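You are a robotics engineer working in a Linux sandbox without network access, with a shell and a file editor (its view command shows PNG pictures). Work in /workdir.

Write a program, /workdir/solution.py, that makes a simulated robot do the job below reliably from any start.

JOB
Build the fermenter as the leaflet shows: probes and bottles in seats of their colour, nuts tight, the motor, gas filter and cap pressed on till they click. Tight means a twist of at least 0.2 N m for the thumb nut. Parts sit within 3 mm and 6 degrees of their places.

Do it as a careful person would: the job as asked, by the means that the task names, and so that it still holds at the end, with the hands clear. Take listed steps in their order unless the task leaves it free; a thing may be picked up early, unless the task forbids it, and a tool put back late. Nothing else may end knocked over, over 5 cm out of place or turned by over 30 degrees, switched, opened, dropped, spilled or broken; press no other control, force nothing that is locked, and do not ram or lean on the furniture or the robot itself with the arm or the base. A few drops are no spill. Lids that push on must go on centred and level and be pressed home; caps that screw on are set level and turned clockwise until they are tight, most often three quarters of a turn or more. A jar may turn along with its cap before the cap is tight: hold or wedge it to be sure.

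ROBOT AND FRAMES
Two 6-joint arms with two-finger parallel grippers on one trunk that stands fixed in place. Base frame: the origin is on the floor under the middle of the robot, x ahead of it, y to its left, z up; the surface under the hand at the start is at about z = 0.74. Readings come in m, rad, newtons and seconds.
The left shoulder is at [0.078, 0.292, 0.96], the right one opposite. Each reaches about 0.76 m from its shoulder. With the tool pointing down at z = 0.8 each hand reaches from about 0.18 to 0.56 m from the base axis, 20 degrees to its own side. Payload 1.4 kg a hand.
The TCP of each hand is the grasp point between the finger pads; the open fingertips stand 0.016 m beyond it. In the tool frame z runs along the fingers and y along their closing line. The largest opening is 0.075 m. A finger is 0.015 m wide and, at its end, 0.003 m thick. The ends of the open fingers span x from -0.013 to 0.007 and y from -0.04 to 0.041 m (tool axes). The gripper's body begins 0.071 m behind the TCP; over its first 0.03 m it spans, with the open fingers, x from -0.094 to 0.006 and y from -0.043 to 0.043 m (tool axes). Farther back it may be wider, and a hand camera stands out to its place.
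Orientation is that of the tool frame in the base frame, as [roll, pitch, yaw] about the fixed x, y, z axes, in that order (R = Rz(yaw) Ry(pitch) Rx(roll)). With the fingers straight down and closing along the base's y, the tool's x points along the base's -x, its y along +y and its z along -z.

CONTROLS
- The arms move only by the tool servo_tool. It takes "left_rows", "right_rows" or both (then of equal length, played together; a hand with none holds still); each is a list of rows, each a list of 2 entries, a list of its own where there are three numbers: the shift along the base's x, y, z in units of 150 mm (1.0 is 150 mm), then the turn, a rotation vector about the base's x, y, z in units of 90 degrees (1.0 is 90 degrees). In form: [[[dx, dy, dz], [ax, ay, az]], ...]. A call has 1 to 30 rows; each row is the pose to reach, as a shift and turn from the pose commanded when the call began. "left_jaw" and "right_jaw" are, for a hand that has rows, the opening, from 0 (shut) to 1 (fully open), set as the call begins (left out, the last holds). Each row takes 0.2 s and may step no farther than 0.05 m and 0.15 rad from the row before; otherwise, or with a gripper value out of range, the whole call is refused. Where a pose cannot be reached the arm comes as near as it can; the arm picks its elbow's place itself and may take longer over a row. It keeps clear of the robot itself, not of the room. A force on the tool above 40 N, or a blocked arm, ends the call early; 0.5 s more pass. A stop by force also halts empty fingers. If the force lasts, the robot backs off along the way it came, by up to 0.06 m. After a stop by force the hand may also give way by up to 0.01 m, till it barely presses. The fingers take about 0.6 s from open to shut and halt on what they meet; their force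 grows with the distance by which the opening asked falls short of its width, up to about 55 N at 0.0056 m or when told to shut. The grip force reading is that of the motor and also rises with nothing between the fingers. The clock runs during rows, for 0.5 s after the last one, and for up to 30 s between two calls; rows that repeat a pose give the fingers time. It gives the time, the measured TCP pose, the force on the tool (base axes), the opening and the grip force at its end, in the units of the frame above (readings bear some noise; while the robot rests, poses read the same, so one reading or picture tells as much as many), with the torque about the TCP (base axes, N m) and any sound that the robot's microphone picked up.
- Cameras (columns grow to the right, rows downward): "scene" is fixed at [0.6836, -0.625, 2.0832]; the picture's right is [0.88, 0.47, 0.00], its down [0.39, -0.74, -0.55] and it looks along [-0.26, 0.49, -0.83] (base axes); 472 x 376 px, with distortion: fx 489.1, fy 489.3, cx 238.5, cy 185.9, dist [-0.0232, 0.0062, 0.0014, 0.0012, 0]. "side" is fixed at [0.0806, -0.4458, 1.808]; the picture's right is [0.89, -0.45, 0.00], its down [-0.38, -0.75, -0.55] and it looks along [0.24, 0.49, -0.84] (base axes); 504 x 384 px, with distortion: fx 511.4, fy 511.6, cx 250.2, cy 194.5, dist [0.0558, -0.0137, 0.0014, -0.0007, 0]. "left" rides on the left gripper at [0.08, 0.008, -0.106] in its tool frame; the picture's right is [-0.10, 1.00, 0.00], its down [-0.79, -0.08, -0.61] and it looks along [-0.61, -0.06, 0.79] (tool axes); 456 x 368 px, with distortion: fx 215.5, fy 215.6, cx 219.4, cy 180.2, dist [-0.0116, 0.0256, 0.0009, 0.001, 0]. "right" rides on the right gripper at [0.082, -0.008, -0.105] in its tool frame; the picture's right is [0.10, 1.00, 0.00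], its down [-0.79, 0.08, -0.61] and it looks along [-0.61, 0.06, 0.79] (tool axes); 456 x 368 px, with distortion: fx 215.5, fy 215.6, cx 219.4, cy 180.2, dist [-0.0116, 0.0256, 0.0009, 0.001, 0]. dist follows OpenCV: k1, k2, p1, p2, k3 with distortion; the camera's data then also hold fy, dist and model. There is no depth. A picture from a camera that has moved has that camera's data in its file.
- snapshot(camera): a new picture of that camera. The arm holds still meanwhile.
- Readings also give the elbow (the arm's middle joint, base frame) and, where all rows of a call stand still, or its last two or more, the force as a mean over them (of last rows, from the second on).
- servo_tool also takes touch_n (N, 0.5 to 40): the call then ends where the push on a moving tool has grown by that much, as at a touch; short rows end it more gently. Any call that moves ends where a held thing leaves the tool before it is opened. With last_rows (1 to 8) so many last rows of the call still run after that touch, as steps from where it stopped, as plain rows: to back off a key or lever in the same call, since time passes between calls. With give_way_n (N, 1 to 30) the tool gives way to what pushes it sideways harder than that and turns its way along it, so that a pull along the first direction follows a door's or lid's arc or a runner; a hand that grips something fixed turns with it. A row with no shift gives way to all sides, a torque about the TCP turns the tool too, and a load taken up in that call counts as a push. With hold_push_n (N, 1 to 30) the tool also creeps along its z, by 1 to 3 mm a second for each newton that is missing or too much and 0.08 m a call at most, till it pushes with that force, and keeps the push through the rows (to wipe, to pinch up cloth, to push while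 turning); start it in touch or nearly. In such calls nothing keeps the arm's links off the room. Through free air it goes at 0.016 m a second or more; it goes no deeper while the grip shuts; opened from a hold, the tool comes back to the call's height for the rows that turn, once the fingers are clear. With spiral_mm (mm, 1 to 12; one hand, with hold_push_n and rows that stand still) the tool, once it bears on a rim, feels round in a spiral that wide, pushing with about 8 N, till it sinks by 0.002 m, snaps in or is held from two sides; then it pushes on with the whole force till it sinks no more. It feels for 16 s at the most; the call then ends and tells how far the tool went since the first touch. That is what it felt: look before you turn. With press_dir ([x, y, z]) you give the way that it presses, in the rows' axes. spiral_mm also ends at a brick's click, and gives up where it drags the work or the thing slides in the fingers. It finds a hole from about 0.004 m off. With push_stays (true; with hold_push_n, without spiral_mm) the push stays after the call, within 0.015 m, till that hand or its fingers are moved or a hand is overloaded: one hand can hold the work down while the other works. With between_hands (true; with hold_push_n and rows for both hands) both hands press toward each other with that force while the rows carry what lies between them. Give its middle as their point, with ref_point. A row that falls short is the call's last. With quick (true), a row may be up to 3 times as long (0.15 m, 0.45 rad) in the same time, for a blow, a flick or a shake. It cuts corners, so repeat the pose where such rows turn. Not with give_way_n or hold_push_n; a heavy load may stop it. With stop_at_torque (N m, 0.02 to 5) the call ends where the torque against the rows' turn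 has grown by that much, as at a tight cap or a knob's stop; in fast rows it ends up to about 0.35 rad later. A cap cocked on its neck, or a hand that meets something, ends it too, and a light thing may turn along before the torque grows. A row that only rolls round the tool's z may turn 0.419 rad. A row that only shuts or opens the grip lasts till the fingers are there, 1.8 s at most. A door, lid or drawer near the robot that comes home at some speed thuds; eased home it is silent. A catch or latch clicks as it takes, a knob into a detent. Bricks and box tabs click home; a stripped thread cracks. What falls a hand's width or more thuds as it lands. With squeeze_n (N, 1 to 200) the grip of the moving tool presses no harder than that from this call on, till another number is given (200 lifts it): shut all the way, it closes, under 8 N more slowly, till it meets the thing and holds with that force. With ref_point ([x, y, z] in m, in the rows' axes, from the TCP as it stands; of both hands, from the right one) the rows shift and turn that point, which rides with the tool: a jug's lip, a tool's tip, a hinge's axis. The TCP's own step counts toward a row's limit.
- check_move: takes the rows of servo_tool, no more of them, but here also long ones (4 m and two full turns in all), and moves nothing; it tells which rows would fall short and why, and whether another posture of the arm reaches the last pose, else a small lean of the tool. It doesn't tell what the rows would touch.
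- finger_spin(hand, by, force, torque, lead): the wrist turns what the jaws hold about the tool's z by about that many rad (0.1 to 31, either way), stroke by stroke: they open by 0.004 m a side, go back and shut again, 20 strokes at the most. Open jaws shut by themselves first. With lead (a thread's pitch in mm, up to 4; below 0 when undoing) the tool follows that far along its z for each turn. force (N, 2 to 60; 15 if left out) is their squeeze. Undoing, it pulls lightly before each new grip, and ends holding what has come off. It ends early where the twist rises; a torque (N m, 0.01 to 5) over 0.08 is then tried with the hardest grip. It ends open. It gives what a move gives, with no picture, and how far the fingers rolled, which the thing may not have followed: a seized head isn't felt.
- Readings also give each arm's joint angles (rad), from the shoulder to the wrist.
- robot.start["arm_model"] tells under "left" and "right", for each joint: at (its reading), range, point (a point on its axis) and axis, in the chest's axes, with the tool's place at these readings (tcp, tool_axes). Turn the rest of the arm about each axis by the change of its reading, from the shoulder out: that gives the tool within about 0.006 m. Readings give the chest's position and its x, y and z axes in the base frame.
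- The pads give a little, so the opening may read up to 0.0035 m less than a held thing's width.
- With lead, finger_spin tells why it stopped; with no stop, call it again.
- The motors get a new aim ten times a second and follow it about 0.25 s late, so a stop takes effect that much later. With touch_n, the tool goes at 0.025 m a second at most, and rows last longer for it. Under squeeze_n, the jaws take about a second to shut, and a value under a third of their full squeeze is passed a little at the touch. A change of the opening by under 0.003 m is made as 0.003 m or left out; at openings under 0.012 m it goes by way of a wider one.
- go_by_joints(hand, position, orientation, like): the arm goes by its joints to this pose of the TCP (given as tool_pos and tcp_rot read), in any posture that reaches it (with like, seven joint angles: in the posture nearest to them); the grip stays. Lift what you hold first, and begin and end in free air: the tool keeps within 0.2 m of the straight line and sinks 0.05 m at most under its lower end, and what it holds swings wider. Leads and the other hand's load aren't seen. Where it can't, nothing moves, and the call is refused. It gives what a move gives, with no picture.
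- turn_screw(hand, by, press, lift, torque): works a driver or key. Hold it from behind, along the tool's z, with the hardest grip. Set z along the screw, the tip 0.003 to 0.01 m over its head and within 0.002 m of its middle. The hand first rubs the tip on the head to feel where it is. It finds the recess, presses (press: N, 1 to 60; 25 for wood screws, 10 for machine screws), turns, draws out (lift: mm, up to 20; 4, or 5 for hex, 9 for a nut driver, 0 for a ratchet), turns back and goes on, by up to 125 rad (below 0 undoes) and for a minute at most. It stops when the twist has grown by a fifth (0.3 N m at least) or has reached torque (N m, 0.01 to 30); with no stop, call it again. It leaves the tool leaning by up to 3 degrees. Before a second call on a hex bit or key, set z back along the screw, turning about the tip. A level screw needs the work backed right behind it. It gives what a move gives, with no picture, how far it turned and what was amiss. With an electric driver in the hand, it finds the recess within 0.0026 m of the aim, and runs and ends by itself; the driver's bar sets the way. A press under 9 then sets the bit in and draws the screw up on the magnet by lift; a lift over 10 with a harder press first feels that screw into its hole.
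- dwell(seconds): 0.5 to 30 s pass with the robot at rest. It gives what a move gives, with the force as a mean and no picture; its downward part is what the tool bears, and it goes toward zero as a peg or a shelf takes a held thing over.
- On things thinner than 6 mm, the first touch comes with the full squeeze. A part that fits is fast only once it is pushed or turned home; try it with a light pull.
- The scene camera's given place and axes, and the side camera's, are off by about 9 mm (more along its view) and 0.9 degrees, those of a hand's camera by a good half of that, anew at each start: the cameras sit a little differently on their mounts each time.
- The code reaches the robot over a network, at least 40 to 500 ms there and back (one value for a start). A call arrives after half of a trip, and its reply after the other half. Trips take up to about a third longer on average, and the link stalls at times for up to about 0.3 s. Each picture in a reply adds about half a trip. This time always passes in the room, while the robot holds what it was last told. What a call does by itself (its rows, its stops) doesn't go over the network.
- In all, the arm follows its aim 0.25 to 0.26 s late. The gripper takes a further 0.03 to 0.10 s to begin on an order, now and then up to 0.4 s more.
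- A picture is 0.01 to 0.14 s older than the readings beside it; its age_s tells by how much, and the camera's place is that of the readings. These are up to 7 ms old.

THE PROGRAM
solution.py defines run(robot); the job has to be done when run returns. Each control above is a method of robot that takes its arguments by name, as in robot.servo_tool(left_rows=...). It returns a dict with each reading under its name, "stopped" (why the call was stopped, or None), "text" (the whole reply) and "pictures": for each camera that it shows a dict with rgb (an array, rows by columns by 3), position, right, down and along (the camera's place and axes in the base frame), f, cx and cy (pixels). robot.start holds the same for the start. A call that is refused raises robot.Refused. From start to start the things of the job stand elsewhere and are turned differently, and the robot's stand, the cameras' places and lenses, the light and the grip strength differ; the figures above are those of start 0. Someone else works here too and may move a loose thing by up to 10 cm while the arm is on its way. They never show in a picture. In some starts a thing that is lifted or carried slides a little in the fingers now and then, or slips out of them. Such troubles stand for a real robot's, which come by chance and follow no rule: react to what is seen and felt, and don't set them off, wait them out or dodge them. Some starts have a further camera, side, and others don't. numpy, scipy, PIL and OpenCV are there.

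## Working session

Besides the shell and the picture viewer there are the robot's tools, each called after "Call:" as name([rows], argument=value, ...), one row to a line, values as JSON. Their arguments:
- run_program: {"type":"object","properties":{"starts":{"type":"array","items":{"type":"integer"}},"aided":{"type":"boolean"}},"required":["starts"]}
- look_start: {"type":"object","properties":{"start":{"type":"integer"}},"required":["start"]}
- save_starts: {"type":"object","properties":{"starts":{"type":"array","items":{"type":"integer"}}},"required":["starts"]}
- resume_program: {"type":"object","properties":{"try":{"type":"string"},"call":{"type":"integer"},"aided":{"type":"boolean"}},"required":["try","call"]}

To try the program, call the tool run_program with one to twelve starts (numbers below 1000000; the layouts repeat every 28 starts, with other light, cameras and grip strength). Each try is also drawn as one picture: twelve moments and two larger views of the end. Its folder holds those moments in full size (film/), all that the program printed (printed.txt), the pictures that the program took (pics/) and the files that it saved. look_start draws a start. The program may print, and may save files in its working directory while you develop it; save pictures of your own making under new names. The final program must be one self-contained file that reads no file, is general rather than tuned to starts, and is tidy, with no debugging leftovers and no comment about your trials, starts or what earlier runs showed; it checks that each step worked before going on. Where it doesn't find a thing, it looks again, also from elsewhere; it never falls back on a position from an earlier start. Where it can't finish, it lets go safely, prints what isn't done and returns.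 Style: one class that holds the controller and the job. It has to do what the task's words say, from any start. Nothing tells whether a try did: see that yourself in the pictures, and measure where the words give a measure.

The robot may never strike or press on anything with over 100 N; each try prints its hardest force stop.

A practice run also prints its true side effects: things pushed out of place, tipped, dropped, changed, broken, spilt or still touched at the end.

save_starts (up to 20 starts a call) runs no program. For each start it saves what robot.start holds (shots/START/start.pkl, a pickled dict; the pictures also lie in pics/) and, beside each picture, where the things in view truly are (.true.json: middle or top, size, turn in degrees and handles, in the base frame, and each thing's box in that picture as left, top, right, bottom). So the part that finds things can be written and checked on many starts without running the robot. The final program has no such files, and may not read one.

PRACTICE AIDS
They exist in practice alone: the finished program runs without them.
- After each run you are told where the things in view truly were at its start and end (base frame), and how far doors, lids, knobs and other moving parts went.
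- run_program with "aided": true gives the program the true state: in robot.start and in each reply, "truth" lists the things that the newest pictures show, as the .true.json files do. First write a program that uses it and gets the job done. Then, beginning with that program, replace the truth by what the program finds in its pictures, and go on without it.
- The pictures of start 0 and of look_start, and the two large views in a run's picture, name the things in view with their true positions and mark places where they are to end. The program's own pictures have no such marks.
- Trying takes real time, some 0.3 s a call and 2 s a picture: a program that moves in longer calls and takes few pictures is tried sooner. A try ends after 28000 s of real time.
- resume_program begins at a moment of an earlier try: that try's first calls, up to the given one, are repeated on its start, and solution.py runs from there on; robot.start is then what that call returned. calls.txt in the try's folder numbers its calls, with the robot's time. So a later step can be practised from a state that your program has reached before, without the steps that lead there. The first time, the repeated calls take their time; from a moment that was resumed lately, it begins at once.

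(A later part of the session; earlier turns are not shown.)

```bash
cd /workdir && ls && wc -l src/*.py dev.py dev2.py cfg.py && cat cfg.py mk.sh
```

```text
__pycache__
an2.py
an3.py
an4.py
armfit.py
b2.py
bundle.py
cfg.py
coarse.py
coarse20.pkl
coarse27.pkl
coarse35.pkl
dev.py
dev2.py
ed.py
ex1.py
ex2.py
ex3.py
ex4.py
ex5.py
ex_base.py
fake.py
fit20.pkl
fit27.pkl
fit35.pkl
fitfinger.py
geo.py
kfit.py
kin.py
lay.py
leaf.py
mk.sh
mounts.pkl
off.py
old
ov.py
par.json
par0.json
pics
prog.py
runs
sheet.py
shots
solution.py
src
start0
t.py
t2.py
tab.py
tab2.py
tools.py
v
   20 src/a_head.py
  154 src/b_math.py
   29 src/c_paints.py
  407 src/d_vision.py
  197 src/e_parts.py
  149 src/f_state.py
  157 src/g_motion.py
  130 src/h_search.py
  235 src/i_job.py
   69 dev.py
   50 dev2.py
    1 cfg.py
 1598 total
STOP=4
cd /workdir; cat src/*.py > prog.py
if [ "$1" = dev ]; then (echo 'import os; os.environ["OPENBLAS_NUM_THREADS"]="1"'; cat prog.py dev.py dev2.py cfg.py) > solution.py; else cp prog.py solution.py; fi
python -c "import solution"
```

```bash
cd /workdir && cat src/a_head.py src/b_math.py src/e_parts.py
```

```text
"""Builds the bench fermenter with two soft, imprecise arms.

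Every part is known by its shape. The hand cameras fit these shapes to the edges in their
pictures; one Kalman filter turns the fits into the places of the parts, the way a part
sits in the fingers, and the errors of the arms and the cameras.
"""
import itertools
from types import SimpleNamespace as Record

import cv2
import numpy as np
from numpy.linalg import inv as inverse
from scipy.spatial import ConvexHull
from scipy.spatial.transform import Rotation

MM = 1e-3
DEG = np.pi / 180
TABLE_Z = 0.74
HANDS = ("left", "right")
UP = np.array([0.0, 0.0, 1.0])


# ---------------------------------------------------------------- poses (4x4, singly or stacked)

def length(vectors):
    return np.sqrt(np.square(vectors).sum(-1))


def unit(vectors):
    return vectors / np.maximum(length(vectors), 1e-12)[..., None]


def wrap(angle):
    return (angle + np.pi) % (2 * np.pi) - np.pi


def polar(radius, degrees):
    return radius * np.cos(degrees * DEG), radius * np.sin(degrees * DEG)


def skew(v):
    return np.array([[0, -v[2], v[1]], [v[2], 0, -v[0]], [-v[1], v[0], 0]], float)


def pose(position=(0, 0, 0), turn=(0, 0, 0)):
    """A pose from a position and a rotation vector or matrix."""
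    result = np.eye(4)
    result[:3, :3] = turn if np.ndim(turn) == 2 else cv2.Rodrigues(np.array(turn, float))[0]
    result[:3, 3] = position
    return result


def hinge(axis, angles, point=(0, 0, 0)):
    """The moves that turn about an axis through a point."""
    across = np.zeros((4, 4))
    across[:3, :3] = skew(axis)
    across[:3, 3] = -skew(axis) @ point
    angles = np.asarray(angles)[..., None, None]
    return np.eye(4) + np.sin(angles) * across + (1 - np.cos(angles)) * (across @ across)


def apply(frame, points):
    """Many points in one frame, or one point in many."""
    return np.asarray(points, float) @ frame[..., :3, :3].swapaxes(-1, -2) + frame[..., :3, 3]


def raised(frame, height):
    return pose(UP * height) @ frame


def rotation_vector(frame):
    return Rotation.from_matrix(frame[..., :3, :3]).as_rotvec()


def adjoint(frame):
    """Carries a small move (shift, turn) from a frame's own axes to those it is given in."""
    turn = frame[:3, :3]
    return np.block([[turn, skew(frame[:3, 3]) @ turn], [np.zeros((3, 3)), turn]])


def swing(axis, start, end):
    """The angle about an axis from one direction to another."""
    return np.arctan2(np.cross(start, end) @ axis, (start * end).sum(-1) - (start @ axis) * (end @ axis))


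def frame_of(node):
    """The pose in the base frame of a node, which has a parent node and a local pose."""
    return np.eye(4) if node is None else frame_of(node.parent) @ node.local


def doubt(shift, turn, frame=None):
    """The covariance of a pose that is unsure by so many mm and mrad about a frame within it."""
    spread = np.diag(np.r_[np.ones(3) * shift, np.ones(3) * turn] * 1e-3)
    if frame is not None:
        spread = adjoint(frame) @ spread
    return spread @ spread.T


# ---------------------------------------------------------------- arm geometry

JOINTS = [0, 1, 3, 4, 5, 6]
SHOULDER, ELBOW, WRIST = 1, 2, [3, 4, 5]
STIFFNESS = np.array([80.0, 80.0, 80.0, 10.0, 10.0, 10.0])
FRICTION_LAG = np.array([0.004, 0.018, 0.012, 0.014, 0.013, 0.011])
BACKLASH = np.array([0.0016, 0.0, 0.0, 0.0006, 0.0014, 0.001])
SAG = np.array([0.0, -0.028, 0.004, -0.082, -0.138, 0.0])
HAND_MIDDLE = (-0.044, 0.0, -0.12)


def make_chain(model, chest):
    points = np.array(model["point"])[JOINTS] + chest
    axes = unit(np.array(model["axis"])[JOINTS])
    at, (low, high) = np.array(model["at"])[JOINTS], np.array(model["range"])[JOINTS].T
    tool = pose(np.add(model["tcp"], chest), Rotation.from_matrix(np.transpose(model["tool_axes"])).as_matrix())
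    wrist = points[5] + axes[5] * ((points[4] - points[5]) @ axes[5])
    bend = swing(axes[1], points[2] - points[1], points[3] - points[2])
    low[ELBOW] = at[ELBOW] - bend + 0.3
    return Record(points=points, axes=axes, at=at, low=low + 0.01, high=high - 0.01, tool=tool, wrist=wrist, bend=bend)


def link_moves(chain, joints):
    turns = (hinge(chain.axes[k], joints[..., k] - chain.at[k], chain.points[k]) for k in range(6))
    return list(itertools.accumulate(turns, np.matmul))


def forward(chain, joints):
    return link_moves(chain, joints)[-1] @ chain.tool


def joint_rates(chain, joints, point):
    """For each joint, how a turn of it shifts a point of the tool and turns the tool."""
    moves = link_moves(chain, joints)
    spot = apply(moves[-1] @ chain.tool, point)
    axes = np.stack([move[..., :3, :3] @ axis for move, axis in zip(moves, chain.axes)], -2)
    levers = np.stack([spot - apply(move, centre) for move, centre in zip(moves, chain.points)], -2)
    return np.concatenate([np.cross(axes, levers), axes], -1)


def backward(chain, tools):
    """The joint angles for tool poses. Out of reach, the elbow comes out straight."""
    def solve(tools):
        points, axes = chain.points, chain.axes
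        move = tools @ inverse(chain.tool)
        waist = swing(axes[0], chain.wrist - points[0], apply(move, chain.wrist) - points[0])
        move = hinge(axes[0], -waist, points[0]) @ move
        pitch = swing(axes[1], axes[5], move[..., :3, :3] @ axes[5])
        reach = apply(move, chain.wrist) + apply(hinge(axes[1], pitch), points[3] - chain.wrist) - points[1]
        move = hinge(axes[1], -pitch) @ move
        lean = swing(axes[4], axes[5], move[..., :3, :3] @ axes[5])
        roll = swing(axes[5], axes[4], (hinge(axes[4], -lean) @ move)[..., :3, :3] @ axes[4])
        upper, fore = length(points[2] - points[1]), length(points[3] - points[2])
        bend = np.arccos(np.clip((length(reach) ** 2 - upper ** 2 - fore ** 2) / (2 * upper * fore), -1, 1))
        lift = swing(axes[1], points[2] - points[1], reach)
        lift = lift - np.arctan2(fore * np.sin(bend), upper + fore * np.cos(bend))
        bend = bend - chain.bend
        return wrap(chain.at + np.stack([waist, lift, bend, pitch - lift - bend, lean, roll], -1))

    rough = solve(tools)
    return rough + np.clip(rough - solve(forward(chain, rough)), -0.01, 0.01)


def joint_room(chain, joints):
    return np.minimum(joints - chain.low, chain.high - joints).min(-1)


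def even_rows(chain, path, stride):
    """The joint angles, after the first of a path, that step the tool by at most a stride."""
    rows = []
    for start, end in zip(path, path[1:]):
        tools = forward(chain, np.linspace(start, end, 9))
        steps = inverse(tools[:-1]) @ tools[1:]
        longest = max(length(steps[:, :3, 3]).max(), length(rotation_vector(steps)).max() / 3)
        rows.extend(np.linspace(start, end, int(8 * longest / stride) + 2)[1:])
    return np.array(rows)


# ---------------------------------------------------------------- the hand

FULL_OPENING = 75 * MM
PINCH = np.array([-2.5, 0, 4]) * MM
CROWDING_COST = np.array([0, 0.3, 1, 3, 8, 20, 500])
WOBBLE = doubt(0.5, 2)
RUNG = 30 * MM
DETOUR_COST = 7
SPINS = np.arange(0, 360, 15) * DEG
TRIALS = np.array([(0, 0)] * 2 + [polar(0.45 * np.sqrt(k), 137.5 * k) for k in range(1, 16)]) * MM
TRUNK_MIDDLE, TRUNK_GUARD = (0, 0, 0.828), (0.168, 0.455, 0.035)


def pointing(heading, tilt):
    """The attitude of a tool that leans from straight down toward a heading, its camera behind."""
    return hinge(UP, heading) @ hinge((0, 1, 0), np.pi - np.asarray(tilt))


def lifted(tools, height):
    """Tool poses higher up; close to the trunk, which overhangs the table, also farther out."""
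    tools = raised(tools, height)
    tools[..., 0, 3] += np.clip(0.205 - tools[..., 0, 3], 0, 0.6 * height)
    return tools


def finger_shape(opening):
    tip = [(6, 0, 14.7), (6, 2.5, 14.7), (-3.3, 0, 16), (-3.3, 2, 16)]
    middle = [(6, 0, -12), (6, 7.3, -12), (-11.2, 0, 9.9), (-11.2, 2.5, 9.9)]
    root = [(6, 0, -50.6), (6, 23.4, -50.6), (-58.8, 0, -60), (-58.8, 22, -60), (6, 0, -60), (6, 23, -60)]
    return make_shape(blocks=[(np.add(corners, (0, opening / MM / 2, 0)) * (1, side, 1), "robot")
                              for corners in (tip + middle, middle + root) for side in (-1, 1)])


def palm_shape(opening):
    inner, outer = opening / MM / 2 - 1, opening / MM / 2 + 25
    return make_shape(blocks=[(box(-94, 7, -48, 48, -100, -52), "void"), (box(-30, 7, inner, outer, -62, -44), "void"),
                              (box(-30, 7, -outer, -inner, -62, -44), "void")])


def hand_points(opening):
    """Points on the fingers, palm, wrist and camera, each with the share of a margin that it
    should keep above what lies under it."""
    points = []
    for z in (16, 13, 10, 5, 0, -6, -12, -18, -25, -31, -38, -44, -56):
        back = np.interp(z, (-44, -38, -25, -12, 0, 10, 16), (-94, -68, -43, -29, -18, -11, -3))
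        thickness = np.interp(z, (-50, -12, 16), (23.5, 7.3, 2.3))
        xs = np.linspace(back, 6 if z < 16 else 2, int((6 - back) / 9) + 2)
        points += [(x, side * (opening / MM / 2 + y), z) for x in xs for y in (0, thickness) for side in (-1, 1)]
    points += itertools.product((-94, -60, -27, 6), (-46, -23, 0, 23, 46), (-54, -85))
    points += [(*np.add(polar(40, a), (-44, 0)), z) for a in range(0, 360, 45) for z in range(-120, -281, -32)]
    points += itertools.product((73, 88, 103), (-20, 0, 20), (-101, -133))
    points += [(x, 0, -114) for x in range(10, 70, 12)]
    points = np.array(points, float) * MM
    return points, np.clip((5 * MM - points[:, 2]) / (50 * MM), 0, 1)


def forearm_points(chain):
    along = chain.points[3] - chain.points[2]
    around = hinge(unit(along), np.arange(6) * 60 * DEG)[:, :3, :3] @ chain.axes[2] * 38 * MM
    return np.vstack([chain.points[2] + share * along + around for share in np.linspace(0, 1, 9)])


def scatter(frames, points):
    """Many points in each of many frames."""
    return points @ frames[:, :3, :3].swapaxes(1, 2) + frames[:, None, :3, 3]


def crowding(reliefs, spots, shares=1.0):
    """For each set of spots, the cost of the narrowest margin around the things that it breaks."""
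    broken = spots[..., 2:] < heights_at(reliefs, spots) + np.outer(shares, MARGINS).astype(np.float32)
    return CROWDING_COST[broken.any(1).sum(1)]


# ---------------------------------------------------------------- the parts (mm, degrees, newtons)

POSTS = [polar(77.9, angle) for angle in (0, 110, -110)]
PORTS = {paint: polar(36, 72 * k) for k, paint in enumerate(("red", "green", "blue", "yellow", "black"))}
SEATS = {"orange": (55.3, 110), "blue": (55.3, -110), "black": (-65.8, -112.8)}
RACK_HOLES = 0, -45, -90, -135, -180
WIDE_HOLE = 45
DECK, RACK_TOP, HEAD_TOP, PORT_TOP, BOSS_TOP, POST_TOP = 14.3, 120.3, 10.8, 22, 30, 148.3


def bottle_shape(paint):
    return make_shape([stack((18, 52.5, "white"), ((18, 11.2), 60.5, "white"), (13.5, 76, paint))])


SHAPES = {
    "robot": make_shape([stack((48, 250, "robot"), at=(60, y), foot=119) for y in (-300, 300)],
                        [(box(-85, 163, -450, 450, 55, 119), "robot")]),
    "leaflet": make_shape(blocks=[([(x, y, z) for x, z in ((0, 5.5), (2, 4), (150.6, 265.5), (152.6, 264))
                                    for y in (-210, 210)], "paper")]),
    "base": make_shape([tube(60.4, 65.7, DECK, 41, "black"), tube(11.2, 15.4, DECK, 34.2, "black", SEATS["black"])]
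                       + [tube(18.5, 22.3, DECK, 34.1, paint, SEATS[paint]) for paint in ("orange", "blue")]
                       + [stack((3.9, POST_TOP, "steel"), at=post, foot=DECK) for post in POSTS],
                       [(box(-87.5, 97.3, -135.2, 134.6, 5.3, DECK), "white")]),
    "rack": make_shape([disc(14.6, RACK_TOP, "steel", (0, WIDE_HOLE))],
                       [(box(-24, 24, -206.8, 72.8, 100.3, RACK_TOP), "white"),
                        (box(-24, 24, -206.8, -201.6, 3.7, 100.3), "white"),
                        (box(-24, 24, 67.6, 72.8, 3.7, 100.3), "white"), (box(-34, 34, -206.8, 72.8, 0, 3.7), "white")]),
    "vessel": make_shape([tube(53.6, 58.1, 96.9, 105, "glass")]),
    "cage": make_shape([tube(43.1, 49.6, 1.5, 2.5, "steel"), tube(43.1, 49.6, 86, 87.6, "steel")]),
    "ring": make_shape([(0, 0, [(59, 0, "red"), (62.8, 0, "red"), (62.8, 16, "red"), (51.9, 16, "red"),
                                (51.9, 10, "maroon"), (59, 10, "maroon"), (59, 0, "maroon")])]),
    "head": make_shape([tube(14.35, 18.85, HEAD_TOP, BOSS_TOP, "steel"), disc(14.35, HEAD_TOP, "void")]
                       + [tube(5.4, 10.35, HEAD_TOP, PORT_TOP, paint, at) for paint, at in PORTS.items()]
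                       + [disc(5.4, HEAD_TOP, "void", at) for at in PORTS.values()]
                       + [disc(4.8, HEAD_TOP, "hole", post) for post in POSTS],
                       [([(*np.add(at, polar(radius, angle)), z) for z in (0, HEAD_TOP)
                          for at, radius, step in [((0, 0), 63.9, 10)] + [(post, 13.2, 20) for post in POSTS]
                          for angle in range(0, 360, step)], "steel")]),
    "nut": make_shape([(0, 0, [(r, z, "gold") for r, z in ((4.7, 0), (8.5, 0), (8.5, 8.5), (13.2, 8.5), (13.2, 19),
                                                           (4.7, 19), (4.7, 0))])]),
    "stirrer": make_shape([stack((8.2, 8.6, "steel"), (3, 96.5, "steel"), (13.6, 112.4, "steel"), (17.9, 134, "steel"),
                                 (5.7, 144, "gold"))]),
    "yellow probe": make_shape([stack((2.4, 90.5, "steel"), (8.8, 120, "yellow"))]),
    "blue probe": make_shape([stack((4.9, 100.5, "glass"), (8.8, 131.6, "blue"), (4.7, 140, "gold"))]),
    "black tube": make_shape([stack((3, 108.4, "steel"), (8.8, 131.5, "black"), (2.6, 142, "steel"))]),
    "green tube": make_shape([stack((4.6, 17, "steel"), (3, 106.4, "steel"), (8.8, 135.7, "green"),
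                                    (2.8, 146, "steel"))]),
    "condenser": make_shape([stack((4.6, 24.3, "steel"), (8.8, 43.4, "red"), (11, 86.4, "steel"),
                                   ((11, 8.9), 89.4, "steel"), (5.9, 100, "steel"))]),
    "motor": make_shape([stack((16, 12.3, "steel"), (19.6, 51.3, "black"), ((19.6, 13.9), 56.8, "black"),
                               (7.9, 57, "steel"))]),
    "cap": make_shape([stack((11.85, 17.2, "red"))]),
    "filter": make_shape([(0, 0, [(0, 0, "white"), (7.8, 0, "white"), (7.8, 14, "white"), (13, 14, "white"),
                                  (13, 20.5, "white"), (11.1, 24.4, "white"), (7, 24.4, "green"),
                                  (2.1, 24.4, "white"), (2.1, 35, "white"), (0, 35, "white")])]),
    "acid bottle": bottle_shape("orange"),
    "alkali bottle": bottle_shape("blue"),
    "vial": make_shape([stack((10.9, 42, "beige"), ((10.9, 7.5), 48.7, "beige"), (9.3, 64, "black"))]),
}


def step(name, parent, seat, gates, pinch, width, wall=0, tilts=(-20, 50), weight=0.2, push=4, lies=None,
         hangs=0, spare=18, clear=0, drop=0, squeeze=40, release=7):
    """One step of the leaflet.

    seat: where the part's foot ends, in the frame of its parent.
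    gates: the narrow places on the way there, as (height on the part, height on the parent).
    pinch, width, wall: the height, thickness and distance from the axis of what the fingers take.
    tilts: how far the hand may lean against the part's axis.
    lies: the height of the foot and the slope of the axis when the part lies on its side.
    """
    return Record(name=name, parent=parent, seat=np.array(seat) * MM, gates=np.array(gates) * MM, pinch=pinch * MM,
                  width=width * MM, wall=wall * MM, tilts=tilts, weight=weight, push=push, hangs=hangs * MM,
                  spare=spare * MM, clear=clear * MM, drop=drop * MM, squeeze=squeeze, release=release * MM,
                  lies=[pose((-pinch * MM / 2, 0, lies[0] * MM), (0, (90 - lies[1]) * DEG, 0))] if lies else [])


def probe_step(name, paint, collar, pinch, width=17.6):
    return step(name, "head", (*PORTS[paint], PORT_TOP - collar), [(0, PORT_TOP)], pinch, width, tilts=(-20, 40),
                hangs=collar)


LEAFLET = [
    step("vessel", "base", (0, 0, DECK), [(0, 41)], 98, 4.5, wall=55.9, tilts=(-10, 40), weight=1.5, clear=POST_TOP),
    step("cage", "vessel", (0, 0, 4), [(0, 105)], 93, 7, wall=46.8, tilts=(-10, 55), weight=0.5, drop=12, release=3.5),
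    step("ring", "vessel", (0, 0, 95), [(0, 105)], 17, 11, wall=57.4, tilts=(-10, 35)),
    step("head", "base", (0, 0, 125), [(0, POST_TOP)], 30, 37.7, tilts=(0, 35), weight=2.5, spare=4.5, release=4.5),
    *[step("nut", "base", (*post, 136), [(0, POST_TOP)], 18, 27) for post in POSTS],
    step("stirrer", "head", (0, 0, BOSS_TOP - 112.4), [(0, BOSS_TOP), (96.5, BOSS_TOP)], 129, 36, tilts=(-20, 40),
         weight=0.8, hangs=112.4, lies=(8.2, 4.9)),
    probe_step("green tube", "green", 106.4, 125),
    probe_step("black tube", "black", 108.4, 125),
    probe_step("blue probe", "blue", 100.5, 120),
    probe_step("yellow probe", "yellow", 90.5, 109),
    step("motor", "stirrer", (0, 0, 134), [(0, 144)], 42, 39.5, weight=1.0, push=28),
    probe_step("condenser", "red", 24.3, 103, width=11.8),
    step("cap", "condenser", (0, 0, 89.4), [(0, 100)], 16, 23.7, push=28),
    step("filter", "green tube", (0, 0, 135.7), [(0, 146)], 21, 26, push=28),
    step("acid bottle", "base", (*SEATS["orange"], DECK), [(0, 34.1)], 74, 27, weight=0.5, lies=(18, 0)),
    step("alkali bottle", "base", (*SEATS["blue"], DECK), [(0, 34.1)], 74, 27, weight=0.5, lies=(18, 0)),
    step("vial", "base", (*SEATS["black"], DECK), [(0, 34.1)], 62, 18.6, lies=(11, 0)),
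]
SEARCH_ORDER = ["base", "rack", "leaflet", "condenser", "yellow probe", "green tube", "blue probe", "black tube", "ring",
                "head", "vessel", "cage", "acid bottle", "alkali bottle", "motor", "stirrer", "vial", "filter", "cap", "nut"]


def grips(part, lying):
    """The poses of the tool in a part's frame in which it can be held, and the drawback of each."""
    tilts = np.arange(-90, 91, 5) if lying else np.arange(part.tilts[0], part.tilts[1] + 1, 5)
    sides = (-part.wall, part.wall) if part.wall else (0,)
    headings = range(0, 360, 18) if part.name == "head" else (0,)
    choices = list(itertools.product(tilts, sides, headings))
    tools = [pose((0, side, part.pinch)) @ pointing(heading * DEG, tilt * DEG) @ pose(-PINCH)
             for tilt, side, heading in choices]
    return np.array(tools), np.minimum(np.square((np.array(choices)[:, 0] - 8) / 18), 5)


def make_berth(parent, seat, gates=(), clear=0.0, home=False):
    """A place to put a part, with its gates as (height on the part, lift at which it is met)."""
    gates = [(height, level - height - seat[2]) for height, level in gates]
    rise = max(clear - seat[2], 15 * MM, *(entry for _, entry in gates)) + 14 * MM
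    return Record(parent=parent, local=pose(seat), gates=gates, rise=rise, home=home, spin=0.0)
```

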